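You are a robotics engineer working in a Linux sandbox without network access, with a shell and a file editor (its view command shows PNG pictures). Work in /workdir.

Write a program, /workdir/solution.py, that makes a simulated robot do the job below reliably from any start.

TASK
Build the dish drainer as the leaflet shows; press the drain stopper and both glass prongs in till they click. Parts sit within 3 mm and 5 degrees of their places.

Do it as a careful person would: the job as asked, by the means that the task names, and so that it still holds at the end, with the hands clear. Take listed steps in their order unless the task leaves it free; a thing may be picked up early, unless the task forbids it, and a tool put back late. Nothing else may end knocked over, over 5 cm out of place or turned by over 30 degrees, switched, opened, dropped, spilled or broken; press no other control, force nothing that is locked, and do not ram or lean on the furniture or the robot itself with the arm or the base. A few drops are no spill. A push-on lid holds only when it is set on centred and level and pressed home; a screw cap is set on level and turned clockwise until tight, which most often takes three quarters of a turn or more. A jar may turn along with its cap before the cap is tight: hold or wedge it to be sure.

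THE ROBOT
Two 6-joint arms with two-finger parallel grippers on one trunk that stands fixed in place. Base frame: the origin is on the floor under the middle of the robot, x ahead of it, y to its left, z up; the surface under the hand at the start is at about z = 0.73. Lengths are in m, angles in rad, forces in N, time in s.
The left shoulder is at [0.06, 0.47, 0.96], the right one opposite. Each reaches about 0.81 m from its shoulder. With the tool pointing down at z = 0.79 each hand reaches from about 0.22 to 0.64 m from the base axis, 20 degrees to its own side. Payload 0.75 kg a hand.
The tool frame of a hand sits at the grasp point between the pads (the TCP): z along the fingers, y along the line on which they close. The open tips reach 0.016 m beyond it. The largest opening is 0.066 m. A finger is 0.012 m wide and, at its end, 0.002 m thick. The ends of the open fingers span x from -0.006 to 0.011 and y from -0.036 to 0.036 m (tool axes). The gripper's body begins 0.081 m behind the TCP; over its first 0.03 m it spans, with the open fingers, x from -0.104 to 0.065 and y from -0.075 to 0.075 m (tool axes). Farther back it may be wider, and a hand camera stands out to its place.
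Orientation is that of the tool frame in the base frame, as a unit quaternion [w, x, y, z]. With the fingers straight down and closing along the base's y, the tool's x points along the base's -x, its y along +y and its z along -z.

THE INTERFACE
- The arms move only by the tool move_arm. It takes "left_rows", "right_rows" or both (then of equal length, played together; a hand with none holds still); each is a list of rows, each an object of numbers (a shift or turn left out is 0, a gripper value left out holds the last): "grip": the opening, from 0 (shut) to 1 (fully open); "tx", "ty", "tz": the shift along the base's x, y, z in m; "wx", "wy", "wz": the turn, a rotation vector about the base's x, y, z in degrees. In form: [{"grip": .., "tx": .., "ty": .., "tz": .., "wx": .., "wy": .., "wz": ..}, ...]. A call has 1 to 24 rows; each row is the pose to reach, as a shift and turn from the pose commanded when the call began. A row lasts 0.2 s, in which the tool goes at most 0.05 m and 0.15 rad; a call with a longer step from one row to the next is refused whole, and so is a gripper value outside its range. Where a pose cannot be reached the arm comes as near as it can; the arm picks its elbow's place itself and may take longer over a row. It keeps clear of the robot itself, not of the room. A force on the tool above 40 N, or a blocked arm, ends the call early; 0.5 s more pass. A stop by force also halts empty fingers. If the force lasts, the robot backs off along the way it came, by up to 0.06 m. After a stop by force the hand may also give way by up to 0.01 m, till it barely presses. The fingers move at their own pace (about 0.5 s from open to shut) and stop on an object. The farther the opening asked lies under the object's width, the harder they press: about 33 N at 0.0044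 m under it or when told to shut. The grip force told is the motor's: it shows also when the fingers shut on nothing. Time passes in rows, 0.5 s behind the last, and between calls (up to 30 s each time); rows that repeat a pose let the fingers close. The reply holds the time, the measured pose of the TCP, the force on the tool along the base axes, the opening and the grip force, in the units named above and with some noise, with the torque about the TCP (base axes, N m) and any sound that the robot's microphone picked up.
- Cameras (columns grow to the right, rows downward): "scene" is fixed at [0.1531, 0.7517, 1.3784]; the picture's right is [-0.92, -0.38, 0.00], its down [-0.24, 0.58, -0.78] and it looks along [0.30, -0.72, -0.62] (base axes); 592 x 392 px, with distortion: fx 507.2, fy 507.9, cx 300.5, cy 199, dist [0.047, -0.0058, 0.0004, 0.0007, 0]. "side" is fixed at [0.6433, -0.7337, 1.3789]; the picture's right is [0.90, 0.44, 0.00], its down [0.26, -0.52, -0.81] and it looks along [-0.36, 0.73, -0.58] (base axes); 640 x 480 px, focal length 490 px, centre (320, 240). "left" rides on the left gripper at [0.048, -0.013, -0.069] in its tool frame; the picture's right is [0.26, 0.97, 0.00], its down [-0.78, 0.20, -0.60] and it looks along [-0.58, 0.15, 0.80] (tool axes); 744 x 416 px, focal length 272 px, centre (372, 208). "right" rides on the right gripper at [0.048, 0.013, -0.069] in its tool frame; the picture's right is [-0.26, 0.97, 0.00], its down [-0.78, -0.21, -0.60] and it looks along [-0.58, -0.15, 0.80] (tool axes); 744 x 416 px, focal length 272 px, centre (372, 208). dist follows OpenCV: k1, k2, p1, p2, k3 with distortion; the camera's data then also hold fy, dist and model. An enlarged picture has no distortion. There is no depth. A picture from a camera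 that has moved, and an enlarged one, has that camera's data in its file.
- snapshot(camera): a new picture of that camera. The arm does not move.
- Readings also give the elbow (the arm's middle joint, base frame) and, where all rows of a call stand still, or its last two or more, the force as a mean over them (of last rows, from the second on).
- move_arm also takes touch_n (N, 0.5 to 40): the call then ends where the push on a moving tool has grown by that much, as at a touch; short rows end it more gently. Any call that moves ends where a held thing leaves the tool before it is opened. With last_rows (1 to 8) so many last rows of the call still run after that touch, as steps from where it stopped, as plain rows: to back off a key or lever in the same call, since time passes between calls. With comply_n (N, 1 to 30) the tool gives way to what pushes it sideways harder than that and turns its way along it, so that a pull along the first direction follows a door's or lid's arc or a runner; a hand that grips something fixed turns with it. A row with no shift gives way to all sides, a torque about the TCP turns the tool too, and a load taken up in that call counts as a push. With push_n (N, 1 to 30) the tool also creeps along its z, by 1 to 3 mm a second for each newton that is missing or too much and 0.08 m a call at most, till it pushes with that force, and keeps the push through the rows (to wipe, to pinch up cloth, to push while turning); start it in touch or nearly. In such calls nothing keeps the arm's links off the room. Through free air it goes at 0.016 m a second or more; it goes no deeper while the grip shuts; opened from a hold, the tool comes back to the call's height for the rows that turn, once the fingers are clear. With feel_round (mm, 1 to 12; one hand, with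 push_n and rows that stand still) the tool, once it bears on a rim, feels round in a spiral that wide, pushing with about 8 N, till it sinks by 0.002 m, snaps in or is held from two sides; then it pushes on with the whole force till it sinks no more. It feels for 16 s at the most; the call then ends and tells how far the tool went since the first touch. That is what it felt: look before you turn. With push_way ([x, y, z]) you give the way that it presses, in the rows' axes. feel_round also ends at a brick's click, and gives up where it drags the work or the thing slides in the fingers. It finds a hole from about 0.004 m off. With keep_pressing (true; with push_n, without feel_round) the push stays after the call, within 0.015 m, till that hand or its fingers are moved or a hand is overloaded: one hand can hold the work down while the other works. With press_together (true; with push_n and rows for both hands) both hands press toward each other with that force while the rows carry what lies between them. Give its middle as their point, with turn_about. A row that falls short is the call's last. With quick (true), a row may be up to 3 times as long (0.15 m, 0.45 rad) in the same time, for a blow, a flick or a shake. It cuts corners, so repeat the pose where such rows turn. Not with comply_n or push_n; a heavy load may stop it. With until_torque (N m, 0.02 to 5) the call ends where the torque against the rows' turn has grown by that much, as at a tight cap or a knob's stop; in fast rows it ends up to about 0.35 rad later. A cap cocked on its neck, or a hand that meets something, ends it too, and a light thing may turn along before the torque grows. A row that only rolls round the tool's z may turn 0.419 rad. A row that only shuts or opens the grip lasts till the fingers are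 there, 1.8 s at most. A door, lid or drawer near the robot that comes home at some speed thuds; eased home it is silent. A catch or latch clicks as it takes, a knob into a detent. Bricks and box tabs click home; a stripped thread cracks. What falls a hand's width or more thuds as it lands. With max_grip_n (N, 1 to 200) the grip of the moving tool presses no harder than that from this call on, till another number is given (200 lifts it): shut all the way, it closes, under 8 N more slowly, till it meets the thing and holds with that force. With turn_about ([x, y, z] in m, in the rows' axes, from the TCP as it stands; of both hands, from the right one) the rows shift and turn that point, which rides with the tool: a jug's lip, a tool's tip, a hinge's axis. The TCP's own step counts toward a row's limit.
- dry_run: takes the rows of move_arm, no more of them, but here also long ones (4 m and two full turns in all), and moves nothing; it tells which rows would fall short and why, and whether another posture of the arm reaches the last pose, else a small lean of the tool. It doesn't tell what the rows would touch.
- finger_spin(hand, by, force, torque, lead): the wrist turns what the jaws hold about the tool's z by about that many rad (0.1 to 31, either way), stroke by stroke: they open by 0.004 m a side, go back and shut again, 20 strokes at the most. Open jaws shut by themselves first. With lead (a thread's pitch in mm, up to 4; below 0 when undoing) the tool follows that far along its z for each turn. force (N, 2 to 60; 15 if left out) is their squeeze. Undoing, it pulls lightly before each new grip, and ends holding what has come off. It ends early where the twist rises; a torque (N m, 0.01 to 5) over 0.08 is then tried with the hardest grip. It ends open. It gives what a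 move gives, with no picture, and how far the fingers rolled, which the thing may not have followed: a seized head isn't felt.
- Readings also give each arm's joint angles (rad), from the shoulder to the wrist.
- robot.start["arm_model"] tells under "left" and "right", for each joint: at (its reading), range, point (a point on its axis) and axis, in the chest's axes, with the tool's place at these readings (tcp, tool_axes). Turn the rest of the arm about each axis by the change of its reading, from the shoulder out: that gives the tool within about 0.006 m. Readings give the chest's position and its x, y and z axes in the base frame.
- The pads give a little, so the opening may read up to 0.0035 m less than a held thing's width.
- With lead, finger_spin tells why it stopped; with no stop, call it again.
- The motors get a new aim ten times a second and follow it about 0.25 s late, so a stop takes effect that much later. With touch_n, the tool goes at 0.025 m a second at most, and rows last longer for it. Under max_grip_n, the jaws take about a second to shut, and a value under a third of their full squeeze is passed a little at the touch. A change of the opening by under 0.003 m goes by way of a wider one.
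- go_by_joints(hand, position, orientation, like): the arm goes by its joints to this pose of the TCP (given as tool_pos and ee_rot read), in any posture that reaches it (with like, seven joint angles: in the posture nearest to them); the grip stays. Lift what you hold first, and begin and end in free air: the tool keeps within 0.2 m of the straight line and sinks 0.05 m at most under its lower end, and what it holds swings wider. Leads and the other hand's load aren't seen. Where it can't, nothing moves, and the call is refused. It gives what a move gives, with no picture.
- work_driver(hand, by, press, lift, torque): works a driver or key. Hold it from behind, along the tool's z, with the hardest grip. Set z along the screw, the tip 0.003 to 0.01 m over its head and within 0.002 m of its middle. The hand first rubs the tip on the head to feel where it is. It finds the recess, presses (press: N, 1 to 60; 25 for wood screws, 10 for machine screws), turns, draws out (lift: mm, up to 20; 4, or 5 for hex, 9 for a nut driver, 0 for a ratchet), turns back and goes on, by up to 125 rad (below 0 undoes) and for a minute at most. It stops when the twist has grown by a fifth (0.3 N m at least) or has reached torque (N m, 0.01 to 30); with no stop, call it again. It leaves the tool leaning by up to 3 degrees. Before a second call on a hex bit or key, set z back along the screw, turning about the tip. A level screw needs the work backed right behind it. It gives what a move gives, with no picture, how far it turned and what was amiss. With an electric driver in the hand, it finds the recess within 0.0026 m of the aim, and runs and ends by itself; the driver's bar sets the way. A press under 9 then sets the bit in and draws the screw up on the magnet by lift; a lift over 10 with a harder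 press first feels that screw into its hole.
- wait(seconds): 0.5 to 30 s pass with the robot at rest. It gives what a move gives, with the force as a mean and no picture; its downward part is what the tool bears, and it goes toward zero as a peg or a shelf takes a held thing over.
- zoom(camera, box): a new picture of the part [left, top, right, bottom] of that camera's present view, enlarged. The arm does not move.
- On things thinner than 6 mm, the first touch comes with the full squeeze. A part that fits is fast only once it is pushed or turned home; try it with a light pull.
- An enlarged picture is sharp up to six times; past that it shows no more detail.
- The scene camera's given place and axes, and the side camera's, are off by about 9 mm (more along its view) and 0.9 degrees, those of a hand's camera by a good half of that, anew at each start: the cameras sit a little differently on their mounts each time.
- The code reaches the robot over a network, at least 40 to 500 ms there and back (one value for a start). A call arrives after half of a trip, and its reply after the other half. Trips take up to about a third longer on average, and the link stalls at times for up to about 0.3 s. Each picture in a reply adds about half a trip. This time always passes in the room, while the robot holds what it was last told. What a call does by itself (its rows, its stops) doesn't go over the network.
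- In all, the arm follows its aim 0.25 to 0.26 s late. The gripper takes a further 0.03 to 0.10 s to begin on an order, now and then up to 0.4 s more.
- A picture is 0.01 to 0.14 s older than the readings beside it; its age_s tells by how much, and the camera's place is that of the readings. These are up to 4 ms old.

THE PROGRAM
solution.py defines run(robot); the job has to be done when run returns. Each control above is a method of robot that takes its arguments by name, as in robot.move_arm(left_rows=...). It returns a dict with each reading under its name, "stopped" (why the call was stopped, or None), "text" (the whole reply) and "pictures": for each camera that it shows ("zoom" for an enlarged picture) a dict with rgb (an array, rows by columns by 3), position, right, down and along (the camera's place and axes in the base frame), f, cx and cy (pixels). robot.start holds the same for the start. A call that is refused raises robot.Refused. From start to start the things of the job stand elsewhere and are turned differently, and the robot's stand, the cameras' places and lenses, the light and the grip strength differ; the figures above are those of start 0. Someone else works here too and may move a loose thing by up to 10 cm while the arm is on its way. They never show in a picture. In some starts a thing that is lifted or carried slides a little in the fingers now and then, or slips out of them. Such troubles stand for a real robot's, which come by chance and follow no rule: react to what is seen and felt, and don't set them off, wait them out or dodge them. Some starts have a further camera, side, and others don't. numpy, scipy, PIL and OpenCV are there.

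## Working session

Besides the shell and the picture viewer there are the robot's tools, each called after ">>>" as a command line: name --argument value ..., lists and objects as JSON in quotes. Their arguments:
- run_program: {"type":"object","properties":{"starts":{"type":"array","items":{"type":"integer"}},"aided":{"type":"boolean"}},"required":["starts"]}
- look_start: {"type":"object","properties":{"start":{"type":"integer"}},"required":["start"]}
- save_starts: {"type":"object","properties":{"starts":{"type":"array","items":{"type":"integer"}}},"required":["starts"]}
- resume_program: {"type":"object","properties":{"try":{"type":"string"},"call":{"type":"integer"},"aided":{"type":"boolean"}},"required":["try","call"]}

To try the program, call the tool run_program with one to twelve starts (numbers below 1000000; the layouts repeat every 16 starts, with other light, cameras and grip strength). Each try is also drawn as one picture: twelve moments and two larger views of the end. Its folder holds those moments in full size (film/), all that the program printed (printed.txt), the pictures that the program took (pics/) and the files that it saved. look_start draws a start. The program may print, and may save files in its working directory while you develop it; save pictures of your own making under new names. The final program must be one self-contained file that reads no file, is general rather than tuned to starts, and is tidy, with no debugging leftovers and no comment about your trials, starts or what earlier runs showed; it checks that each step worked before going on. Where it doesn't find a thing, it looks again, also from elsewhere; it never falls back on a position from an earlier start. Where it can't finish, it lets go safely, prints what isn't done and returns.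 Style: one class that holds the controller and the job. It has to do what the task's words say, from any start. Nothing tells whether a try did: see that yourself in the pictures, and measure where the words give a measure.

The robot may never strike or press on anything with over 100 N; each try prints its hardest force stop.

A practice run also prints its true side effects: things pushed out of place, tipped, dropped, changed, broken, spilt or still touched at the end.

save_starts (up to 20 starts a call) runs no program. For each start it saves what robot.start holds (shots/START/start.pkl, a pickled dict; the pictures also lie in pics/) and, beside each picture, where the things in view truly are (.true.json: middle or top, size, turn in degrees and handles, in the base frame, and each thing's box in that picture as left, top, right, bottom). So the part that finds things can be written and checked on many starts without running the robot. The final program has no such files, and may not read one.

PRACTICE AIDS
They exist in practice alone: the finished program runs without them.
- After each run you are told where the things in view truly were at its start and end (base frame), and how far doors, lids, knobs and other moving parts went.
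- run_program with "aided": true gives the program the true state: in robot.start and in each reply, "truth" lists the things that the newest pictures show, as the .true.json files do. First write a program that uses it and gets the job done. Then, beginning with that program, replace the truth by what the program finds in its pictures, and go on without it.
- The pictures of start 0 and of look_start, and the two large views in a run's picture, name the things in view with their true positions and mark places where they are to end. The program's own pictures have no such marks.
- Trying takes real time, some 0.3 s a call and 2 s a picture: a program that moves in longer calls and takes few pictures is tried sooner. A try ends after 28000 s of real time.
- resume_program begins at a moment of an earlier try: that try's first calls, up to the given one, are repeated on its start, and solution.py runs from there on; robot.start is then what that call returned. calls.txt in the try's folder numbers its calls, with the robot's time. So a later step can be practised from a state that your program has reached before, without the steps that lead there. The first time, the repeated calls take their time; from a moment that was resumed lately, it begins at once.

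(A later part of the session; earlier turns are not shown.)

```bash
cd /workdir; cat src/a_geo.py src/b_vis.py
```

```text
"""Builds the dish drainer: stopper, two rails, five hoops, cup, divider, two prongs.

Every part has a small mesh model. The models' edges are fitted to the pictures of the hand
cameras, and one Kalman filter tracks the parts together with the errors of the arms and the
camera mounts. One hand carries a part while the other looks on from the side. The base is slid
over the table where a seat lies out of reach.
"""
from contextlib import suppress
from itertools import product
from types import SimpleNamespace as Record

import cv2
import numpy as np
from scipy.optimize import linear_sum_assignment
from scipy.spatial.distance import cdist
from scipy.spatial.transform import Rotation

MM = 1e-3
DEG = np.pi / 180
TABLE = 0.73


# ---------------------------------------------------------------- rigid motions

def rot(vector):
    return cv2.Rodrigues(np.array(vector, float))[0]


def rotvec(R):
    return Rotation.from_matrix(R).as_rotvec()


def frame(p=(0, 0, 0), R=None):
    T = np.eye(4)
    T[:3, 3] = p
    if R is not None:
        T[:3, :3] = R
    return T


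def flat(x=0.0, y=0.0, z=0.0, yaw=0.0):
    return frame((x, y, z), rot((0, 0, yaw)))


def inverse(T):
    return frame(-T[:3, :3].T @ T[:3, 3], T[:3, :3].T)


def carry(T, points):
    """Points (n, 3) under one pose or under a stack of poses."""
    return np.asarray(points) @ np.swapaxes(T[..., :3, :3], -1, -2) + T[..., None, :3, 3]


def raised(T, height):
    T = T.copy()
    T[..., 2, 3] += height
    return T


def gap(A, B):
    """Shift and turn, in base axes, that take pose A to pose B."""
    return np.r_[B[:3, 3] - A[:3, 3], rotvec(B[:3, :3] @ A[:3, :3].T)]


def apart(poses, T):
    """How unlike T each of a stack of poses is, as a length."""
    return np.linalg.norm((poses - T) * [0.07, 0.07, 0.07, 1], axis=(-2, -1))


def moved(T, step):
    return frame(T[:3, 3] + step[:3], rot(step[3:]) @ T[:3, :3])


def yaw_of(T):
    return np.arctan2(T[1, 0], T[0, 0])


def adjoint(T):
    """Takes a small motion in T's axes to the same motion about the base origin."""
    R = T[:3, :3]
    return np.block([[R, np.cross(T[:3, 3], R.T).T], [np.zeros((3, 3)), R]])


def norm(v):
    return np.linalg.norm(v, axis=-1)


def attitude(heading, tilt, lean=0.0):
    """Tool axes, from degrees: fingers down, tilted toward the heading, leant to the side."""
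    return (rot((0, 0, heading * DEG)) @ rot((lean * DEG, 0, 0)) @ rot((0, -tilt * DEG, 0))
            @ np.diag([-1.0, 1, -1]))


# ---------------------------------------------------------------- the arm

UPPER_ARM = np.array([0.0595, 0, 0.3])
FOREARM = 0.3
HAND = 0.1998
OPENING = 0.066
PAD = np.array([3, 0, 9]) * MM
REACH = 0.592
# How far each joint trails its command through friction, and how far it yields to a torque of 1 N m.
FRICTION_PLAY = np.array([1.8, 20, 5, 2, 3, 2.5]) * 1e-3
SOFTNESS = 1 / np.array([45, 130, 130, 45, 37, 10])
TABLE_BOX = flat(0.6, 0, TABLE - 0.5), np.array([2, 2, 0.5])
TRUNK_BOX = flat(0, 0, 0.6), np.array([0.18, 0.7, 0.225])


def forward(shoulder, q):
    """Tool pose, joint axes and joint places; every roll counts about its link's +z."""
    links = ((0, 0, 0), UPPER_ARM, (0, 0, FOREARM), (0, 0, 0), (0, 0, 0), (0, 0, HAND))
    R, p, axes, places = np.eye(3), shoulder, [], []
    for angle, axis, link in zip(q, np.eye(3)[[2, 1, 1, 2, 1, 2]], links):
        axes.append(R @ axis)
        places.append(p)
        R = R @ rot(axis * angle)
        p = p + R @ link
    return frame(p, R), np.array(axes), np.array(places)


def wrist_of(T):
    return T[..., :3, 3] - HAND * T[..., :3, 2]


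def drawn_in(shoulder, T, span):
    """A tool pose shifted level toward the shoulder till the wrist is within a span of it."""
    w = wrist_of(T) - shoulder
    radius = np.sqrt(max(span ** 2 - w[2] ** 2, 0.01))
    return frame(w * [1, 1, 0] * min(radius / norm(w[:2]) - 1, 0)) @ T


def joints_for(shoulder, T):
    """Elbow-up joint angles for one tool pose or a stack of them."""
    w = wrist_of(T) - shoulder
    upper, crook = norm(UPPER_ARM), np.arctan2(UPPER_ARM[0], UPPER_ARM[2])
    bend = np.arccos(np.clip((norm(w) ** 2 - upper ** 2 - FOREARM ** 2) / (2 * upper * FOREARM), -1, 1))
    waist = np.arctan2(w[..., 1], w[..., 0])
    lift = (np.arctan2(norm(w[..., :2]), w[..., 2])
            - np.arctan2(FOREARM * np.sin(bend), upper + FOREARM * np.cos(bend)))
    forearm = Rotation.from_euler('ZY', np.c_[waist.ravel(), (lift + bend).ravel()])
    R = forearm.inv().as_matrix().reshape(waist.shape + (3, 3)) @ T[..., :3, :3]
    return np.stack([waist, lift - crook, bend + crook, np.arctan2(R[..., 1, 2], R[..., 0, 2]),
                     np.arccos(np.clip(R[..., 2, 2], -1, 1)), np.arctan2(R[..., 2, 1], -R[..., 2, 0])], -1)


def jacobian(shoulder, q, point):
    _, axes, places = forward(shoulder, q)
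    return np.c_[np.cross(axes, point - places), axes].T


def strain(shoulder, T):
    """A cost for tool poses that passes 1 near the ends of the arm's reach and of its joints' ranges."""
    q = np.abs(joints_for(shoulder, T))
    span = norm(wrist_of(T) - shoulder)
    excess = [(span - 0.55) / 0.035, (0.26 - span) / 0.06, (q[..., 3] - 1.2) / 0.8, (0.75 - q[..., 4]) / 0.35,
              (q[..., 4] - 1.85) / 0.22, (q[..., 5] - 2.0) / 0.7]
    return sum(np.maximum(e, 0) ** 4 for e in excess) + 0.05 * q[..., 5]


def hand_balls(opening, side):
    """Balls (x, y, z, radius) in tool axes that cover the fingers, the gripper and its camera."""
    finger = [(0, 1, 14.5, 1.5), (7, 1, 14.5, 1.5), (-2, 4, 5, 3), (8, 4, 5, 3), (-5, 8, -8, 6), (8, 8, -8, 6),
              (-9, 12, -25, 9), (8, 12, -25, 9), (-13, 16, -47, 12), (16, 16, -47, 12), (-10, 18, -70, 13),
              (8, 18, -70, 13)]
    fingers = np.array([(x, s * y, z, r) for x, y, z, r in finger for s in (-1, 1)])
    body = [(x, y, -98, 19) for x in (-12, 12) for y in (-58, -29, 0, 29, 58)]
    body += [(x, y, -90, 9) for x in (-22, 22) for y in (-66, 66)]
    body += [(52, -15 * side, -73, 17), (-84, 0, -114, 35), (-45, 0, -130, 24)]
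    body += [(0, 0, z, 36) for z in (-140, -170, -200)]
    travel = np.vstack([np.sign(fingers) * [0, 0.5, 0, 0], np.zeros((len(body), 4))])
    return np.vstack([fingers, body]) * MM + np.multiply.outer(opening, travel)


def tightness(room, margin):
    """A cost that rises from 0 at the margin to 4 where there is no room."""
    return 4 * np.maximum(1 - room / margin, 0) ** 2


def box_distance(points, box):
    T, half = box
    d = np.abs((points - T[:3, 3]) @ T[:3, :3]) - half
    return norm(np.maximum(d, 0)) + np.minimum(d.max(-1), 0)


# ---------------------------------------------------------------- part models, in mm

# Red, green, blue, and whether the brightness depends too much on the light to be relied on.
PAINT = dict(table=(175, 175, 180, 0), tray=(92, 100, 112, 0), floor=(76, 83, 93, 0), hole=(22, 20, 20, 0),
             wood=(165, 130, 85, 0), green=(90, 155, 62, 0), orange=(200, 100, 42, 0), white=(205, 207, 202, 1),
             rim=(205, 207, 202, 1), inner=(120, 122, 117, 0), steel=(170, 170, 170, 1), finger=(0, 0, 0, 0))


def skin(rings, paints, at=(0, 0, 0)):
    """Triangles between successive rings. A paint marked '~' gives no edges worth fitting."""
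    count, n = rings.shape[:2]
    i, j = np.meshgrid(np.arange(count - 1), np.arange(n), indexing='ij')
    a, b = i * n + j, i * n + (j + 1) % n
    faces = np.stack([a, b, b + n, a, b + n, a + n], -1).reshape(-1, 3)
    paints = [paints] * (count - 1) if isinstance(paints, str) else paints
    return rings.reshape(-1, 3) + at, faces, np.repeat(paints, 2 * n)


def lathe(profile, paints, at=(0, 0, 0), half=None, n=6):
    """Sweeps a profile of (radius, z) round an axis or a rectangle; a radius of None closes it."""
    if half is None:
        angle = np.arange(4 * n) * np.pi / 2 / n
        core, out = 0, np.c_[np.cos(angle), np.sin(angle)]
    else:
        corners = np.array([[1, 1], [-1, 1], [-1, -1], [1, -1]])
        angle = (np.arange(4)[:, None] + np.linspace(0, 1, n + 1)).ravel() * np.pi / 2
        core, out = np.repeat(corners * half, n + 1, 0), np.c_[np.cos(angle), np.sin(angle)] if n else corners
    rings = [np.c_[0 * out if r is None else core + r * out, np.full(len(out), z)] for r, z in profile]
    return skin(np.array(rings, float), paints, at)


def block(half_x, half_y, bottom, top, paints, at=(0, 0, 0)):
    return lathe([(None, bottom), (0, bottom), (0, top), (None, top)], paints, at, (half_x, half_y), 0)


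def turned(piece, vector, at):
    return piece[0] @ rot(vector).T + at, piece[1], piece[2]


def slab(half_x, half_y, half_z, corner, edge, height):
    """A green block with rounded corners in its x-z outline and rounded edges at its y faces."""
    end = [(corner - edge * (1 - np.cos(a)), half_y - edge * (1 - np.sin(a))) for a in np.radians([0, 30, 60, 88])]
    end.append((None, half_y))
    piece = lathe([(r, -z) for r, z in end[::-1]] + end, 'green', half=(half_x - corner, half_z - corner), n=3)
    return turned(piece, (np.pi / 2, 0, 0), (0, 0, height))


def bead(outer, inner, top, r):
    """Profile of a wall's rounded top."""
    angles = np.radians([0, 30, 60, 90])
    return ([(outer - r + r * np.cos(a), top - r + r * np.sin(a)) for a in angles]
            + [(inner + r - r * np.sin(a), top - r + r * np.cos(a)) for a in angles])


def mesh(pieces):
    starts = np.cumsum([0] + [len(p[0]) for p in pieces])
    V = np.vstack([p[0] for p in pieces]) * MM
    F = np.vstack([p[1] + s for p, s in zip(pieces, starts)])
    N = np.cross(V[F[:, 1]] - V[F[:, 0]], V[F[:, 2]] - V[F[:, 0]])
    real = norm(N) > 1e-12
    F, N, marked = F[real], N[real] / norm(N[real])[:, None], np.concatenate([p[2] for p in pieces])[real]
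    paint = np.char.lstrip(marked, '~')
    sides = {}
    for face, corners in enumerate(F.tolist()):
        for a, b in zip(corners, corners[1:] + corners[:1]):
            sides.setdefault((min(a, b), max(a, b)), []).append(face)
    edges, pairs = map(np.array, zip(*[(e, f) for e, f in sides.items() if len(f) == 2]))
    fold = (N[pairs[:, 0]] * N[pairs[:, 1]]).sum(1)
    colour = np.array([PAINT[p] for p in paint], float)
    sharp = (fold < 0.78) | (colour[pairs[:, 0]] != colour[pairs[:, 1]]).any(1)
    keep = (sharp | (fold < 0.9999)) & (paint == marked)[pairs].all(1)
    return Record(V=V, F=F, N=N, paint=paint, colour=colour,
                  edges=edges[keep], pairs=pairs[keep], sharp=sharp[keep],
                  middle=(V.max(0) + V.min(0)) / 2, half=(V.max(0) - V.min(0)) / 2,
                  corners=np.array(list(product(*zip(V.min(0), V.max(0))))))


DRAIN = (110, -74)
RAILS = [(-46, -55), (-46, 55)]
CUP = (113, 44)
SOCKETS = [(85, -34), (135, -34)]
HOOP_HOLES = [-64, -32, 0, 32, 64]
# Heights of the middles and half sizes of boxes that cover a hoop.
HOOP_BOXES = [(95, (6, 28, 7)), (93, (3, 48, 5)), (45, (3, 58, 45))]


def base_mesh():
    pieces = [lathe([(None, 0), (11, 0)] + bead(11, 8, 20, 1.3) + [(8, 8), (None, 8)],
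                    ['~tray'] + ['tray'] * 4 + ['~tray'] * 5 + ['~floor'], half=(148.5, 93.5), n=4)]
    for (x, y), end in product(RAILS, (-86, 86)):
        pieces.append(lathe([(None, 8), (3, 8), (3, 20.5), (1.5, 22), (None, 22)], 'tray', (x + end, y, 0), n=4))
    for place, outer, inner, top in [(s, 8.9, 4.2, 24) for s in SOCKETS] + [(DRAIN, 12.45, 8.3, 17)]:
        profile = [(None, 8), (outer, 8), (outer, top), (inner + 1, top), (inner, top - 0.7), (inner, 8.1), (None, 8.1)]
        pieces.append(lathe(profile, ['tray'] * 4 + ['hole', '~hole'], (*place, 0)))
    for quarter in range(4):
        d, length = ((28.8, 20), (42.8, 16))[quarter % 2]
        cut = [(d, 8), (d + 4, 8), (d + 4, 18.5), (d + 1.6, 18.5), (d, 16.3)]
        core = [np.mean(cut, 0)] * 5
        rings = [[(x, y, z) for x, z in c] for c, y in ((core, length), (cut, length), (cut, -length), (core, -length))]
        pieces.append(turned(skin(np.array(rings), 'tray'), (0, 0, quarter * np.pi / 2), (*CUP, 0)))
    return mesh(pieces)


def rail_mesh():
    holes = [lathe([(3.61, 22.02), (3.6, 22.02), (None, 22.02)], ['wood', 'hole'], (x, 0, 0), n=4)
             for x in [-86, 86] + HOOP_HOLES]
    return mesh([block(98, 12, 0, 22, 'wood')] + holes)


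def hoop_mesh():
    leg = [(55, 0, 0, 0), (55, 0, 0, 1.8), (55, 1.5, 0, 3), (55, 40, 0, 3)]
    leg += [(37 + 18 * np.cos(a), 77 + 18 * np.sin(a), a, 3) for a in np.linspace(0, np.pi / 2, 6)]
    wire = leg + [(-y, z, np.pi - a, r) for y, z, a, r in leg[::-1]]
    u = np.arange(12) * np.pi / 6
    rings = [np.c_[r * np.cos(u), y + r * np.sin(u) * np.cos(a), z + r * np.sin(u) * np.sin(a)] for y, z, a, r in wire]
    return mesh([skin(np.array(rings), 'steel'), slab(6, 28, 7, 2.5, 2.5, 95)])


def cup_mesh():
    pieces = [lathe([(None, 0), (6, 0)] + bead(6, 3.5, 90, 0.8) + [(3.5, 3), (None, 3)],
                    ['white'] * 2 + ['rim'] * 6 + ['inner', 'inner', '~inner'], half=(22, 36), n=4)]
    pieces += [block(3, 1.5, 3, 85, ['~inner', 'inner', 'white'], (x, y, 0)) for x in (-22.5, 22.5) for y in (-4, 4)]
    return mesh(pieces)


def prong_mesh():
    profile = [(None, 0), (3, 0), (4, 1), (4, 14), (7, 14), (7, 99), (8, 99), (8, 110), (4, 114), (None, 114)]
    return mesh([lathe(profile, ['white'] * 5 + ['green'] * 4)])


def stopper_mesh():
    profile = [(None, 0), (7, 0), (8, 1), (8, 7), (12.5, 7), (12.5, 10.2), (7, 10.2), (7, 25), (5, 27), (None, 27)]
    return mesh([lathe(profile, 'orange')])


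def finger_mesh(opening):
    # Sections along a finger: z, front edge, back edge, thickness. The fingers toe in by 6 degrees.
    cuts = [(16, 8.6, -1.5, 1.25), (-11.8, 14.1, -11.4, 10.8), (-29.8, 17.75, -17.95, 16.7), (-40.8, 20.1, -22, 19.6),
            (-45.8, 27.3, -23.9, 18.6), (-51.8, 27.5, -26, 19), (-58.8, 25, -26, 19), (-80, 20, -22, 19)]
    rings = []
    for z, front, back, thick in cuts:
        y = opening / MM / 2 + 0.1025 * max(14.2 - z, 0)
        rings.append([(front, y, z), (back, y, z), (back, y + thick, z), (front, y + thick, z)])
    rings = np.array([[np.mean(rings[0], 0)] * 4] + rings + [[np.mean(rings[-1], 0)] * 4])
    paints = ['finger'] * 5 + ['~finger'] * 4
    return mesh([skin(rings, paints), skin(rings[:, ::-1] * [1, -1, 1], paints)])


def all_meshes():
    bars = [block(98, 12, 6, 44, 'wood', (0, y, 0)) for y in (-55, 55)]
    cheeks = [block(32, 2.5, 10, 40, 'wood', (0, y, 0)) for y in (-5, 5)]
    return {'base': base_mesh(), 'stopper': stopper_mesh(), 'rail': rail_mesh(), 'hoop': hoop_mesh(),
            'cup': cup_mesh(), 'divider': mesh([slab(24.5, 2, 52.5, 8, 0.8, 52.5)]), 'prong': prong_mesh(),
            'hoop holder': mesh([block(100, 70, 0, 6, 'wood')] + bars),
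            'divider rack': mesh([block(35, 22, 0, 10, 'wood')] + cheeks),
            'prong holder': mesh([block(50, 25, 0, 20, 'wood')])}


# ---------------------------------------------------------------- the kit

# What each holder carries, where, and how deep (mm).
STOCK = {'hoop holder': [('hoop', (38 * k, 0, 8), 36) for k in range(-2, 3)],
         'divider rack': [('divider', (0, 0, 10), 30)],
         'prong holder': [('prong', (x, 0, 6), 14) for x in (-26, 26)]}

# The leaflet's order: part, its place on the base, depth of its fit (mm).
STEPS = ([('stopper', (*DRAIN, 10), 7)] + [('rail', (*p, 8), 14) for p in RAILS]
         + [('hoop', (RAILS[0][0] + x, 0, 8), 22) for x in HOOP_HOLES]
         + [('cup', (*CUP, 8), 10.5), ('divider', (*CUP, 11), 84)] + [('prong', (*p, 10), 14) for p in SOCKETS])
# The round parts, which are also those that click.
ROUND = ('stopper', 'prong')

# Ways to hold each part: height of the pads, their largest shift along the part, width between them,
# opening on approach (all mm), heading and largest tilt (degrees).
HOLDS = {'stopper': [(20, 0, 14, 36, 0, 40)],
         'rail': [(14, 60, 24, 38, 0, 35)],
         'hoop': [(98.5, 19, 12, 24, 90, 70)],
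         'cup': [(78, 24, 56, 66, 90, 45)],
         'divider': [(99, 12, 4, 24, 0, 50), (96, 0, 49, 64, 90, 20)],
         'prong': [(104.5, 0, 16, 34, 0, 45)]}
# The same for taking a part from its side, with the hand's turn from upright (tilt, lean) and how far
# the pads stay short of the part's middle. These serve to pick a part up or pass it on, not to fit it.
SIDE_HOLDS = {'stopper': [(20, 0, 14, 30, 0, 45, 90, 0, 2), (7, 0, 25, 40, 0, 45, 110, 0, 2)],
              'rail': [(11, 60, 22, 38, 0, 30, 0, 90, 3)],
              'hoop': [(95, 19, 14, 30, 90, 45, 0, 90, 3)],
              'divider': [(45, 0, 49, 64, 90, 30, 90, 0, 6)],
              'prong': [(60, 0, 14, 30, 0, 45, 90, 0, 3)]}

# Poses of a part's middle at which it may change hands.
MEETINGS = np.array([frame((0.36, 0, 0.99), Rotation.from_euler('ZYX', angles, degrees=True).as_matrix())
                     for angles in product(range(0, 360, 15), range(-90, 91, 30), range(-90, 91, 45))])

# Rounds of places to look over the table from: x, y to the hand's own side, heading, tilt.
LOOKOUTS = [[(0.32, 0.2, 10, -20), (0.38, 0.26, 10, -10), (0.44, 0.2, 10, 0)],
            [(0.52, 0.3, -20, 0), (0.5, 0.42, 30, -5), (0.33, 0.38, -20, -20)]]


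def hold_rows(model, height, farthest, width, opening, heading, most, side_tilt=0, side_lean=0, short=0):
    """For each hold of one sort: tool pose in the part's axes, width, opening, cost, and if it serves for fitting."""
    upright = not (side_tilt or side_lean)
    shifts = np.unique(np.linspace(-farthest, farthest, 5 if upright else 3))
    for shift, tilt, side in product(shifts, range(-most, most + 1, 5 if upright else 15), [1] if upright else [-1, 1]):
        pads = np.array([0, 0, height]) + shift * attitude(heading, 0)[:, 0]
        tool = frame(pads * MM, attitude(heading, tilt + side * side_tilt, side * side_lean))
        # A part that is held off its middle swings this far if the grip gives.
        swing = np.arctan2(abs(shift), abs(height - model.middle[2] / MM))
        cost = 0.25 * (tilt / min(most, 55)) ** 2 + 0.4 * swing + (not upright)
        yield tool @ frame(-PAD - [0, 0, short * MM]), width * MM, opening * MM, cost, upright


def all_holds(kind, model):
    """A part's holds, the spins that leave it the same, and the leans with which a hold may be taken."""
    rows = [row for sort in HOLDS[kind] + SIDE_HOLDS.get(kind, []) for row in hold_rows(model, *sort)]
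    tools, width, opening, cost, upright = map(np.array, zip(*rows))
    angles = np.array([0, -12, 12, -21, 21, -30, 30] if kind == 'rail' else [0])
    pads = frame((0, 0, HOLDS[kind][0][0] * MM))
    return Record(tools=tools, width=width, opening=opening, cost=cost + 5 * (width - width.min()), upright=upright,
                  spins=np.array([flat(yaw=a * DEG) for a in range(0, 360, 30 if kind in ROUND else 180)]),
                  leans=np.array([pads @ frame((0, 0, 0.14 * MM * abs(a)), rot((a * DEG, 0, 0))) @ inverse(pads)
                                  for a in angles]),
                  lean_cost=np.abs(angles) / 18, passes=None)


def new_seat(kind, parent, rel, depth):
    return Record(kind=kind, parent=parent, rel=rel, depth=depth, lift=0.1 if kind == 'hoop' else depth + 0.03,
                  part=None, slides=0)


def seats_on(parent, listed):
    return [new_seat(kind, parent, frame(np.array(place) * MM), depth * MM) for kind, place, depth in listed]
# ---------------------------------------------------------------- pictures

def camera_pose(picture):
    u, _, v = np.linalg.svd(np.array([picture['right'], picture['down'], picture['along']]).T)
    return frame(picture['position'], u @ v)


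def project(view, X):
    return view.centre + view.f * X[..., :2] / np.maximum(X[..., 2:], 1e-4)


def outside(V, low, high):
    """One bit for each side of a viewing pyramid that a point lies beyond."""
    return np.c_[V[:, :2] < low * V[:, 2:], V[:, :2] > high * V[:, 2:]] @ [1, 2, 4, 8]


def facing(view, scene, up, uv):
    """The scene's faces that turn toward the camera near the pixels uv, with their expected colours."""
    low, high = (uv.min(0) - 8 - view.centre) / view.f, (uv.max(0) + 8 - view.centre) / view.f
    corners, colours = [np.zeros((0, 3, 3))], []
    for model, M in scene:
        if np.bitwise_and.reduce(outside(carry(M, model.corners), low, high)):
            continue
        V, N = carry(M, model.V), model.N @ M[:3, :3].T
        keep = ((N * V[model.F[:, 0]]).sum(1) < 0) & (np.bitwise_and.reduce(outside(V, low, high)[model.F], 1) == 0)
        colour = model.colour[keep]
        colour[:, :3] *= 0.62 + 0.38 * np.maximum(N[keep] @ up, -0.3)[:, None]
        corners.append(V[model.F[keep]])
        colours.append(colour)
    tri = np.concatenate(corners)
    planes = np.cross(tri, np.roll(tri, -1, 1))
    pixels, behind = project(view, tri), (tri[:, :, 2] < MM).any(1)[:, None]
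    return Record(planes=planes, volume=(planes[:, 0] * tri[:, 2]).sum(1), colour=np.vstack(colours + [PAINT['table']]),
                  low=np.where(behind, -1e4, pixels.min(1)).T.astype('f4', order='C'),
                  high=np.where(behind, 1e4, pixels.max(1)).T.astype('f4', order='C'))


def cast(view, faces, uv):
    """Expected colour and depth at the pixels uv."""
    u, v = uv.T.astype('f4')[:, :, None]
    i, j = np.nonzero((u >= faces.low[0]) & (u <= faces.high[0]) & (v >= faces.low[1]) & (v <= faces.high[1]))
    rays = np.c_[(uv - view.centre) / view.f, np.ones(len(uv))]
    sides = np.einsum('ikj,ij->ik', faces.planes[j], rays[i])
    hit = (sides <= 0).all(1)
    i, j = i[hit], j[hit]
    z = faces.volume[j] / np.minimum(sides[hit].sum(1), -1e-18)
    order = np.argsort(-z)
    face, depth = np.full(len(uv), -1), np.full(len(uv), 9.0)
    face[i[order]], depth[i[order]] = j[order], z[order]
    return faces.colour[face], depth


def contour(view, model, M, scene, up, aside=1.5, most=450):
    """Visible edge points of a model at pose M in camera axes, or None where too few show."""
    V = carry(M, model.V)
    front = (((model.N @ M[:3, :3].T) * V[model.F[:, 0]]).sum(1) < 0)[model.pairs]
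    code = outside(V, -view.centre / view.f, (view.size - view.centre) / view.f)[model.edges]
    edges = model.edges[((front[:, 0] != front[:, 1]) | (model.sharp & front[:, 0])) & (code[:, 0] & code[:, 1] == 0)]
    A, D = V[edges[:, 0]], V[edges[:, 1]] - V[edges[:, 0]]
    length = np.r_[0, np.cumsum(view.f * norm(np.cross(D, A)) / norm(A + D / 2) ** 2)]
    s = np.arange(1, length[-1], np.clip(length[-1] / 300, 1.5, 4))
    k = np.searchsorted(length, s) - 1
    X, D = A[k] + ((s - length[k]) / np.diff(length)[k])[:, None] * D[k], D[k]
    uv = project(view, X)
    keep = np.flatnonzero((X[:, 2] > 0.01) & (uv > 3).all(1) & (uv < view.size - 4).all(1))
    if len(keep) < 12:
        return None
    keep = keep[np.linspace(0, len(keep) - 1, min(most, len(keep))).astype(int)]
    faces = facing(view, scene, up, uv[keep])
    keep = keep[cast(view, faces, uv[keep])[1] > X[keep, 2] - 0.6 * MM]
    X, uv, normal = X[keep], uv[keep], np.cross(X[keep], D[keep])[:, :2]
    normal /= norm(normal)[:, None]
    a, b = cast(view, faces, uv + aside * normal)[0], cast(view, faces, uv - aside * normal)[0]
    contrast = np.log((a[:, :3] + 10) / (b[:, :3] + 10))
    light = contrast.mean(1, keepdims=True)
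    either = (a[:, 3] != b[:, 3]) & (np.abs(light[:, 0]) < 0.5) & (norm(contrast - light) < 0.2)
    keep = either | (norm(contrast) > 0.12)
    if keep.sum() < 12:
        return None
    # Shadows make slight steps in brightness unreliable, so a change of hue counts in their stead.
    doubt = np.clip(3 * norm(contrast - light), 0, 0.6)[:, None]
    tint = np.where(either[:, None], 1.0, light - np.clip(light, -doubt, doubt) + 4 * (contrast - light))
    tint *= (1 + 0.7 * doubt) / np.maximum(norm(tint), 1e-9)[:, None]
    X, normal = X[keep], normal[keep]
    slope = np.c_[normal, -(normal * X[:, :2]).sum(1) / X[:, 2]] * (view.f / X[:, 2:]) @ M[:3, :3]
    return Record(uv=uv[keep], normal=normal, tint=tint[keep], either=either[keep], depth=X[:, 2],
                  J=np.c_[slope, np.cross(carry(inverse(M), X), slope)])


def edges_across(view, points, reach):
    """Offsets and merits of the strongest edges of the expected colouring across each contour point."""
    pitch = max(1.0, reach / 18)
    image = view.image if pitch < 1.3 else cv2.GaussianBlur(view.image, (0, 0), 0.45 * pitch)
    s = np.arange(-int(reach / pitch) - 3, int(reach / pitch) + 4) * pitch
    line = points.uv[:, None] + s[:, None] * points.normal[:, None]
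    along = (points.normal[:, ::-1] * [pitch, -pitch])[:, None]
    P = np.mean([cv2.remap(image, (line + k * along).astype('f4'), None, cv2.INTER_LINEAR,
                           borderMode=cv2.BORDER_REPLICATE) for k in (-1.5, 0, 1.5)], 0)
    G = P[:, 3:-1] - P[:, 1:-3] + 0.4 * (P[:, 4:] - P[:, :-4])
    R = (G / ((P[:, 4:] + P[:, :-4]) / 2 + 10) * points.tint[:, None]).sum(2)
    R[points.either] = np.abs(R[points.either])
    tops = np.where((R[:, 1:-1] >= R[:, :-2]) & (R[:, 1:-1] > R[:, 2:]), R[:, 1:-1], 0)
    i, j = np.arange(len(R))[:, None], np.argsort(-tops, 1)[:, :4]
    before, peak, after = ((G[i, j + k] * G[i, j + 1]).sum(2) for k in range(3))
    fine = np.clip(0.5 * (after - before) / np.maximum(2 * peak - before - after, 1e-3), -1, 1)
    height = np.maximum(tops[i, j], 0)
    merit = height ** 2 / (height ** 2 + 0.13 ** 2) * np.sqrt(height / (height[:, :1] + 1e-6))
    return s[j + 3] + fine * pitch, merit


def match(offsets, merit, expected, width):
    """For each contour point, the edge offset near the expected one and the trust in it."""
    share = merit * np.exp(-0.5 * ((offsets - expected[:, None]) / width[:, None]) ** 2)
    total = share.sum(1) + 1e-9
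    return (share * offsets).sum(1) / total, (share * merit).sum(1) / (total + 0.1)


# The paints that show in each layer of colour_layers.
LAYERS = [['wood'], ['green'], ['orange'], ['tray', 'floor', 'inner'], ['rim']]
CELL = 0.004
GRID = np.stack(np.meshgrid(np.arange(0.12, 0.85, CELL), np.arange(-0.68, 0.68, CELL), indexing='ij'), -1)


def colour_layers(view, hidden):
    """How far each pixel is wooden, green, orange, dark, or on a thin bright line, and if it shows."""
    L = np.log(cv2.GaussianBlur(view.image, (0, 0), 0.8) + 6)
    shown = L[~hidden][::7]
    grey = shown[np.ptp(shown, axis=1) < 0.4]
    grey = grey if len(grey) > 100 else shown
    L = L - np.median(grey[grey.mean(1) >= np.percentile(grey.mean(1), 60)], 0)
    red, yellow = L[..., 0] - L[..., 1], L[..., 1] - L[..., 2]
    ridge = cv2.morphologyEx(L.mean(2), cv2.MORPH_TOPHAT, np.ones((7, 7)))

    def above(value, low, high):
        return np.clip((value - low) / (high - low), 0, 1)

    layers = [above(yellow, 0.15, 0.28) * above(red, 0.03, 0.12) * above(-red, -0.52, -0.42),
              above(yellow, 0.2, 0.4) * above(-red, 0.15, 0.3),
              above(yellow, 0.2, 0.4) * above(red, 0.42, 0.55),
              above(-L.mean(2), 0.1, 0.6) * above(-yellow, -0.3, -0.18),
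              cv2.dilate(above(ridge, 0.06, 0.2) * above(L.mean(2), -0.4, -0.2), np.ones((3, 3))), np.ones_like(red)]
    return (np.stack(layers, -1) * ~hidden[..., None]).astype('f4')


def footprint_score(layer, triangles):
    """At each cell, how well a layer fills the triangles' outline and leaves a band round it empty."""
    reach = int(np.abs(triangles).max() / CELL) + 6
    inside = np.zeros((2 * reach + 1,) * 2, np.uint8)
    for corners in np.round((triangles[..., ::-1] / CELL + reach) * 16).astype(np.int32):
        cv2.fillConvexPoly(inside, corners, 1, shift=4)
    band = cv2.dilate(inside, np.ones((9, 9))) - cv2.dilate(inside, np.ones((3, 3)))
    kernel = (inside / inside.sum() - band / band.sum()).astype('f4')
    return cv2.filter2D(layer, -1, kernel, borderType=cv2.BORDER_CONSTANT)
```

```bash
cd /workdir; cat src/c_est.py
```

```text
class DrainerBuilder:
    """The controller of both arms and the job."""

    # Standard deviations: joint zeros and sag; what they leave unexplained at a posture; camera mount.
    JOINT_SD = np.r_[np.array([0.7, 0.8, 1, 1.5, 2, 2.5]) * DEG, 0.03, 0.05, 0.15, 0.15]
    DRIFT_SD = np.r_[[1.2 * MM] * 3, [0.3 * DEG] * 3]
    MOUNT_SD = np.r_[3.5 * MM, 3.5 * MM, 7 * MM, [0.4 * DEG] * 3]
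    # A seat that costs more than EASY calls for a slide of the base; beyond HOPELESS, a hold is of no use.
    EASY = 1.3
    HOPELESS = 9
    # So many steps may pass without another part going in.
    PATIENCE = 24
    RIM_OPENING = 0.016

    def __init__(self, robot):
        self.robot = robot
        self.random = np.random.default_rng(0)
        self.meshes = all_meshes()
        self.x, self.P = np.zeros(0), np.zeros((0, 0))
        self.view_slots = [self.new_slot(np.zeros(6)) for _ in range(16)]
        self.table = Record(kind='table', parent=None, rel=flat(z=TABLE), slot=self.new_slot([0, 0, 2 * MM, 0, 0, 0]))
        self.things = []
        self.fixtures = [TABLE_BOX, TRUNK_BOX]
        self.base = self.new_thing('base')
        for kind in ('hoop holder', 'prong holder', 'divider rack', 'rail', 'rail', 'stopper', 'cup'):
            self.new_thing(kind)
        self.first_place = None
        self.seats = seats_on(self.base, STEPS)
        self.holds = {kind: all_holds(kind, self.meshes[kind]) for kind in HOLDS}
        self.heard = ''
        self.arms = [self.new_arm('left', 1), self.new_arm('right', -1)]
        self.take_readings(robot.start)
        for arm in self.arms:
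            arm.command = arm.q.copy()
            arm.camera = Record(kind='camera', parent=arm, slot=self.new_slot(self.MOUNT_SD),
                                rel=inverse(arm.read) @ camera_pose(robot.start['pictures'][arm.name]))

    # ------------------------------------------------------------ what is where

    def new_slot(self, sd):
        """Adds unknowns to the filter."""
        slot = slice(len(self.x), len(self.x) + len(sd))
        self.x, self.P = np.pad(self.x, (0, len(sd))), np.pad(self.P, (0, len(sd)))
        self.loosen(slot, sd)
        return slot

    def loosen(self, slot, sd, keep=1.0, about=None):
        """Keeps a share of what the filter knows in a slot and adds new uncertainty, given in the axes about."""
        spread = np.diag(sd) if about is None else adjoint(about) * sd
        self.x[slot] *= keep
        self.P[slot] *= keep
        self.P[:, slot] *= keep
        self.P[slot, slot] += spread @ spread.T

    def new_arm(self, name, side):
        shoulder = np.add(self.robot.start['arm_model'][name]['point'][1], self.robot.start['chest position'])
        return Record(kind='arm', name=name, side=side, shoulder=shoulder, q=None, held=None, tool=None, play=np.zeros(6), failed=[],
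                      joint_slot=self.new_slot(self.JOINT_SD), drift_slot=self.new_slot(self.DRIFT_SD))

    def new_thing(self, kind, home=None):
        thing = Record(kind=kind, mesh=self.meshes[kind], parent=None, rel=np.eye(4), slot=self.new_slot(np.zeros(6)),
                       home=home, seat=None, lost_at=None, tries=0)
        self.things.append(thing)
        for place in seats_on(thing, STOCK.get(kind, [])):
            along = 3 * MM if place.kind == 'divider' else MM
            self.put(self.new_thing(place.kind, place), thing, place.rel, [along, MM, 0.5 * MM] + [DEG] * 3)
        return thing

    def other(self, arm):
        return self.arms[arm is self.arms[0]]

    def free_arms(self):
        return [arm for arm in self.arms if not arm.held]

    def take_readings(self, reply):
        for arm in self.arms:
            w, *xyz = reply[arm.name + '_ee_rot']
            arm.read = frame(reply[arm.name + '_tool_pos'], Rotation.from_quat([*xyz, w]).as_matrix())
            arm.opening = reply[arm.name + '_grip_width']
            arm.force = np.array(reply[arm.name + '_force'])
            q = joints_for(arm.shoulder, arm.read)
            if arm.q is not None:
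                keep = np.exp(-norm((q - arm.q) * [1, 1, 1, 0.5, 0.5, 0.3]) / 1.5)
                self.loosen(arm.drift_slot, self.DRIFT_SD * np.sqrt(1 - keep ** 2), keep)
            arm.q = q
        self.heard += str(reply.get('heard', ''))

    def tool_chain(self, arm, q):
        """The true tool pose at the joint readings q, and how it moves with the filter's unknowns."""
        T, axes, places = forward(arm.shoulder, q)
        weight_at = (T[:3, 3] + places[3]) / 2
        torque = (axes * np.cross(weight_at - places, [0, 0, -1])).sum(1)
        bending = np.c_[np.eye(6), np.diag(torque)[:, 1:5]]
        G = np.zeros((6, len(self.x)))
        G[:, arm.joint_slot] = np.c_[np.cross(places, axes), axes].T @ bending
        T = forward(arm.shoulder, q + bending @ self.x[arm.joint_slot])[0]
        return self.link(T, G, arm.drift_slot)

    def link(self, T, G, slot):
        T = T @ frame(self.x[slot][:3], rot(self.x[slot][3:]))
        G[:, slot] = adjoint(T)
        return T, G

    def chain(self, body, view=None):
        """Pose of a thing or a tool (as it was in a view), and how it moves with the filter's unknowns."""
        if body is None:
            return np.eye(4), np.zeros((6, len(self.x)))
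        if body.kind == 'arm':
            T, G = self.tool_chain(body, view.q[body.name] if view else body.q)
            return self.link(T, G, view.slot) if view and body is view.arm else (T, G)
        T, G = self.chain(body.parent, view)
        return self.link(T @ body.rel, G, body.slot) if body.slot else (T @ body.rel, G)

    def pose(self, body, view=None):
        return self.chain(body, view)[0]

    def put(self, thing, parent, rel, sd):
        """Gives a thing a new place, forgetting the old one."""
        thing.parent, thing.rel = parent, rel
        self.loosen(thing.slot, sd, keep=0)

    def hand_over(self, thing, parent, sd):
        """Lets a thing ride on another body from now on, staying where it is."""
        (T, G), (Tp, Gp) = self.chain(thing), self.chain(parent)
        A = np.eye(len(self.x))
        A[thing.slot] = adjoint(inverse(T)) @ (G - Gp)
        self.P = A @ self.P @ A.T
        self.x[thing.slot] = 0
        thing.parent, thing.rel = parent, inverse(Tp) @ T
        self.loosen(thing.slot, sd)

    def slide_sd(self, T, shift, turn):
        """Uncertainty, in its own axes, of a thing that can slide and spin on a level surface."""
        up = np.abs(T[2, :3])
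        return np.r_[0.05 * MM + shift * np.sqrt(np.maximum(1 - up ** 2, 0)), 0.02 * DEG + turn * up]

    def family(self, thing):
        return [thing] + [t for child in self.things if child.parent is thing for t in self.family(child)]

    def root(self, thing):
        return thing if thing.parent.kind in ('table', 'arm') else self.root(thing.parent)

    def located(self):
        roots = [t for t in self.things if t.parent and t.parent.kind in ('table', 'arm')]
        return [t for root in roots for t in self.family(root)]

    # ------------------------------------------------------------ seeing

    def new_view(self, arm, picture, blur=1.0):
        slot = self.view_slots.pop(0)
        self.view_slots.append(slot)
        self.loosen(slot, blur * np.r_[[0.15 * MM] * 3, [0.05 * DEG] * 3], keep=0)
        q = {a.name: a.q for a in self.arms}
        q[arm.name] = joints_for(arm.shoulder, camera_pose(picture) @ inverse(arm.camera.rel))
        return Record(arm=arm, slot=slot, q=q, camera=arm.camera,
                      fingers=Record(kind='fingers', mesh=finger_mesh(arm.opening), parent=arm, rel=np.eye(4), slot=None),
                      image=picture['rgb'].astype('f4'), size=np.array(picture['rgb'].shape[1::-1]), f=picture['f'],
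                      centre=np.array([picture['cx'], picture['cy']]) - 0.5, layers=None)

    def snapshot(self, arm, blur=1.0):
        return self.new_view(arm, self.robot.snapshot(camera=arm.name)['pictures'][arm.name], blur)

    def close_up(self, arm, points):
        """An enlarged picture that takes in the given points."""
        lens = self.robot.start['pictures'][arm.name]
        X = carry(inverse(self.pose(arm.camera)), points)
        uv = project(Record(f=lens['f'], centre=np.array([lens['cx'], lens['cy']])), X)
        size = np.array(lens['rgb'].shape[1::-1])
        half = size * np.clip(((np.ptp(uv, axis=0) + 16) / size).max(), 0.2, 1) / 2
        if half[0] > 0.42 * size[0]:
            return self.snapshot(arm)
        middle = np.clip((uv.min(0) + uv.max(0)) / 2, half, size - half)
        box = [int(v) for v in np.r_[middle - half, middle + half]]
        return self.new_view(arm, self.robot.zoom(camera=arm.name, box=box)['pictures']['zoom'])

    def scene(self, view):
        """All models with their poses in a view's camera axes, and the way up in those axes."""
        W = inverse(self.pose(view.camera, view))
        scene = [(t.mesh, W @ self.pose(t, view)) for t in self.located() + [view.fingers]]
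        far = self.other(view.arm)
        if far.held:
            scene.append((finger_mesh(far.opening), W @ self.pose(far)))
        return scene, W[:3, 2]

    def fit(self, view, thing, need=0.45):
        """Fits a thing's edges in a view and, if enough of them are there, tells the filter.

        Returns the share of the edge points that were found, and their number.
        """
        prior, support, count, shrink = self.x.copy(), 0.0, 0, 1.0
        for _ in range(4):
            (C, Gc), (T, G) = self.chain(view.camera, view), self.chain(thing, view)
            H = adjoint(inverse(T)) @ (G - Gc)
            S = H @ self.P @ H.T + 1e-12 * np.eye(6)
            points = contour(view, thing.mesh, inverse(C) @ T, *self.scene(view))
            if points is None:
                self.x = prior
                return 0.0, count
            J, mean, stiffness = points.J, H @ (prior - self.x), np.linalg.inv(S)
            spread = np.minimum(np.sqrt(((J @ S) * J).sum(1)), 30) * shrink
            noise = np.hypot(0.6, 0.12 * MM * view.f / points.depth)
            offsets, merit = edges_across(view, points, 4 + 3 * np.percentile(spread, 80))
            step = np.zeros(6)
            if shrink == 1 and spread.mean() > 1.5:
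                step = self.best_guess(J, S, offsets, merit, np.hypot(0.3 * spread, 1))
            for scale in (0.6, 0.45, 0.3, 0.2, 0.15, 0.1, 0.07):
                width = np.hypot(scale * spread, 1.2 * noise)
                found, trust = match(offsets, merit, J @ step, width)
                weight = trust / width ** 2 * min(0.3, 50 / len(J))
                information = (J.T * weight) @ J
                step = np.linalg.solve(information + stiffness, J.T @ (weight * found) + stiffness @ mean)
            gain = self.P @ H.T @ stiffness
            self.x = prior + gain @ (step - mean)
            support, count = np.average(trust, weights=np.where(points.either, 0.3, 1)), len(J)
            if spread.mean() < 2.5 and np.abs(J @ step).mean() < 1.5:
                break
            shrink *= 0.3
        if support < need:
            self.x = prior
        else:
            self.P = self.P - gain @ (S - np.linalg.inv(information + stiffness)) @ gain.T
            self.P = (self.P + self.P.T) / 2
        return support, count

    def best_guess(self, J, S, offsets, merit, width):
        """Of many likely small motions of a model, the one that lays most of its contour on edges."""
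        few = slice(None, None, max(1, len(J) // 70))
        root = np.linalg.cholesky(S)
        draws = np.vstack([np.zeros(6), 1.2 * self.random.normal(size=(700, 6))])
        for _ in range(3):
            miss = (offsets[few] - (draws @ (J[few] @ root).T)[:, :, None]) / width[few, None]
            score = (merit[few] / (1 + 0.5 * miss ** 2)).max(2).mean(1) - 0.002 * (draws ** 2).sum(1)
            best = draws[np.argsort(-score)[:8]]
            draws = np.vstack([best, np.repeat(best, 30, 0) + 0.3 * self.random.normal(size=(240, 6))])
        return root @ best[0]

    def fit_all(self, views, things, need=0.45):
        """Fits things in views; returns the share of all their edge points that were found."""
        results = np.array([self.fit(view, thing, need) for thing in things for view in views])
        return results.prod(1).sum() / max(results[:, 1].sum(), 25)

    def layers_at(self, views, height):
        """The views' colour layers laid on a level plane."""
        total = 0
        for view in views:
            W = inverse(self.pose(view.camera, view))
            if view.layers is None:
                hidden = np.zeros(view.image.shape[:2], np.uint8)
                model = view.fingers.mesh
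                corners = project(view, carry(W @ self.pose(view.fingers, view), model.V))[model.F]
                for triangle in np.clip(corners, -5000, 5000).astype(np.int32):
                    cv2.fillConvexPoly(hidden, triangle, 1)
                view.layers = colour_layers(view, cv2.dilate(hidden, np.ones((9, 9))) > 0)
            X = carry(W, np.dstack([GRID, np.full(GRID.shape[:2], TABLE + height)]))
            total = total + cv2.remap(view.layers, project(view, X).astype('f4'), None, cv2.INTER_LINEAR)
        return total[..., :-1] / np.maximum(total[..., -1:], 0.7)

    def candidates(self, thing, views, near):
        """Poses on the table, best first, at which the colours suit a standing thing."""
        self.put(thing, self.table, np.eye(4), np.zeros(6))
        patches = {}
        for member in self.family(thing):
            corners = carry(inverse(self.pose(self.table)) @ self.pose(member), member.mesh.V)[member.mesh.F]
            for index, paints in enumerate(LAYERS):
                if set(paints) & set(member.mesh.paint):
                    patches.setdefault(index, []).extend(corners[np.isin(member.mesh.paint, paints)])
        thing.parent = None
        yaws = np.arange(0, 360, 5 if thing.mesh.half.max() > 0.06 else 12) * DEG
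        scores = np.ones((len(yaws),) + GRID.shape[:2], 'f4')
        for index, patch in patches.items():
            patch = np.array(patch)
            layer = self.layers_at(views, patch[..., 2].max() - 5 * MM)[..., index].copy()
            area = np.cross(patch[:, 1] - patch[:, 0], patch[:, 2] - patch[:, 0])[:, 2]
            patch = patch[area > 0.02 * area.max()]
            for k, yaw in enumerate(yaws):
                scores[k] *= 0.1 + np.maximum(footprint_score(layer, carry(flat(yaw=yaw), patch)[..., :2]), 0)
        best = scores.max(0) ** (1 / len(patches)) - 0.1
        if near is not None:
            best[norm(GRID - near[0][:2]) > near[1]] = 0
        taken = [self.box(known) for known in self.located() if known.parent is self.table]
        if self.first_place is not None:
            taken.append((self.first_place @ flat(0.35), np.array([0.2, 0.2, 1])))
        for T, half in taken:
            best[box_distance(np.dstack([GRID, np.full(best.shape, T[2, 3])]), (T, half)) < 8 * MM] = 0
        found = []
        while len(found) < 4 and best.max() > max(0.08, 0.5 * found[0][0] if found else 0):
            cell = np.unravel_index(best.argmax(), best.shape)
            found.append((best[cell], flat(*GRID[cell], 0, yaws[scores[(slice(None), *cell)].argmax()])))
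            best[norm(GRID - GRID[cell]) < 0.7 * thing.mesh.half.max() + 0.01] = 0
        return found

    def trial(self, thing, views, parent, rel, sd):
        """How well a guess at a thing's place suits the views, and what the filter would know with it."""
        before = self.x.copy(), self.P.copy()
        self.put(thing, parent, rel, sd)
        support = self.fit_all(self.clearest(views, thing), self.family(thing))
        outcome = Record(support=support, merit=support, parent=parent, rel=rel, x=self.x, P=self.P)
        thing.parent, (self.x, self.P) = None, before
        return outcome

    def standing_trials(self, thing, views, near):
        guesses = self.candidates(thing, views, near)
        if thing is self.base:
            guesses = [(score, rel @ flat(yaw=turn)) for score, rel in guesses[:2] for turn in (0, np.pi)]
        sd = self.slide_sd(np.eye(4), 5 * MM, min(4 * MM / thing.mesh.half.max(), 8 * DEG))
        trials = [self.trial(thing, views, self.table, rel, sd) for _, rel in guesses]
        for trial, (score, _) in zip(trials, guesses):
            trial.merit += score
        return trials

    def find(self, thing, views, near=None):
        """Searches views for a thing that stands in its holder, or on the table within near = (point, radius)."""
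        home = thing.home
        if home and home.parent is not self.table:
            trials = [self.trial(thing, views, home.parent, home.rel, [2 * MM, MM, MM] + [2 * DEG] * 3)]
        else:
            trials = self.standing_trials(thing, views, near)
        best = max((trial for trial in trials if trial.support > 0.45), key=lambda trial: trial.merit, default=None)
        if best:
            thing.parent, thing.rel, self.x, self.P = best.parent, best.rel, best.x, best.P
        if self.base.parent and self.first_place is None:
            self.note_surroundings()
        return bool(best)

    def note_surroundings(self):
        """Marks the space behind the base, where the leaflet leans, as one to keep out of."""
        self.first_place = frame(self.pose(self.base)[:3, 3])
        leaflet = self.first_place @ frame((0.13, 0, 0), rot((0, 30 * DEG, 0))) @ frame((0.05, 0, 0.155))
        self.fixtures.append((leaflet, np.array([0.05, 0.22, 0.155])))

    def clearest(self, views, thing):
        """The views that show most of a thing, two of each hand at the most."""
        shown = []
        for view in views:
            M = inverse(self.pose(view.camera, view)) @ self.pose(thing, view)
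            points = contour(view, thing.mesh, M, *self.scene(view))
            if points is not None:
                shown.append((len(points.uv), view))
        shown.sort(key=lambda s: -s[0])
        best = []
        for count, view in shown:
            if count > 0.4 * shown[0][0] and sum(v.arm is view.arm for v in best) < 2:
                best.append(view)
        return best

    def box(self, thing):
        return self.pose(thing) @ frame(thing.mesh.middle), thing.mesh.half
```

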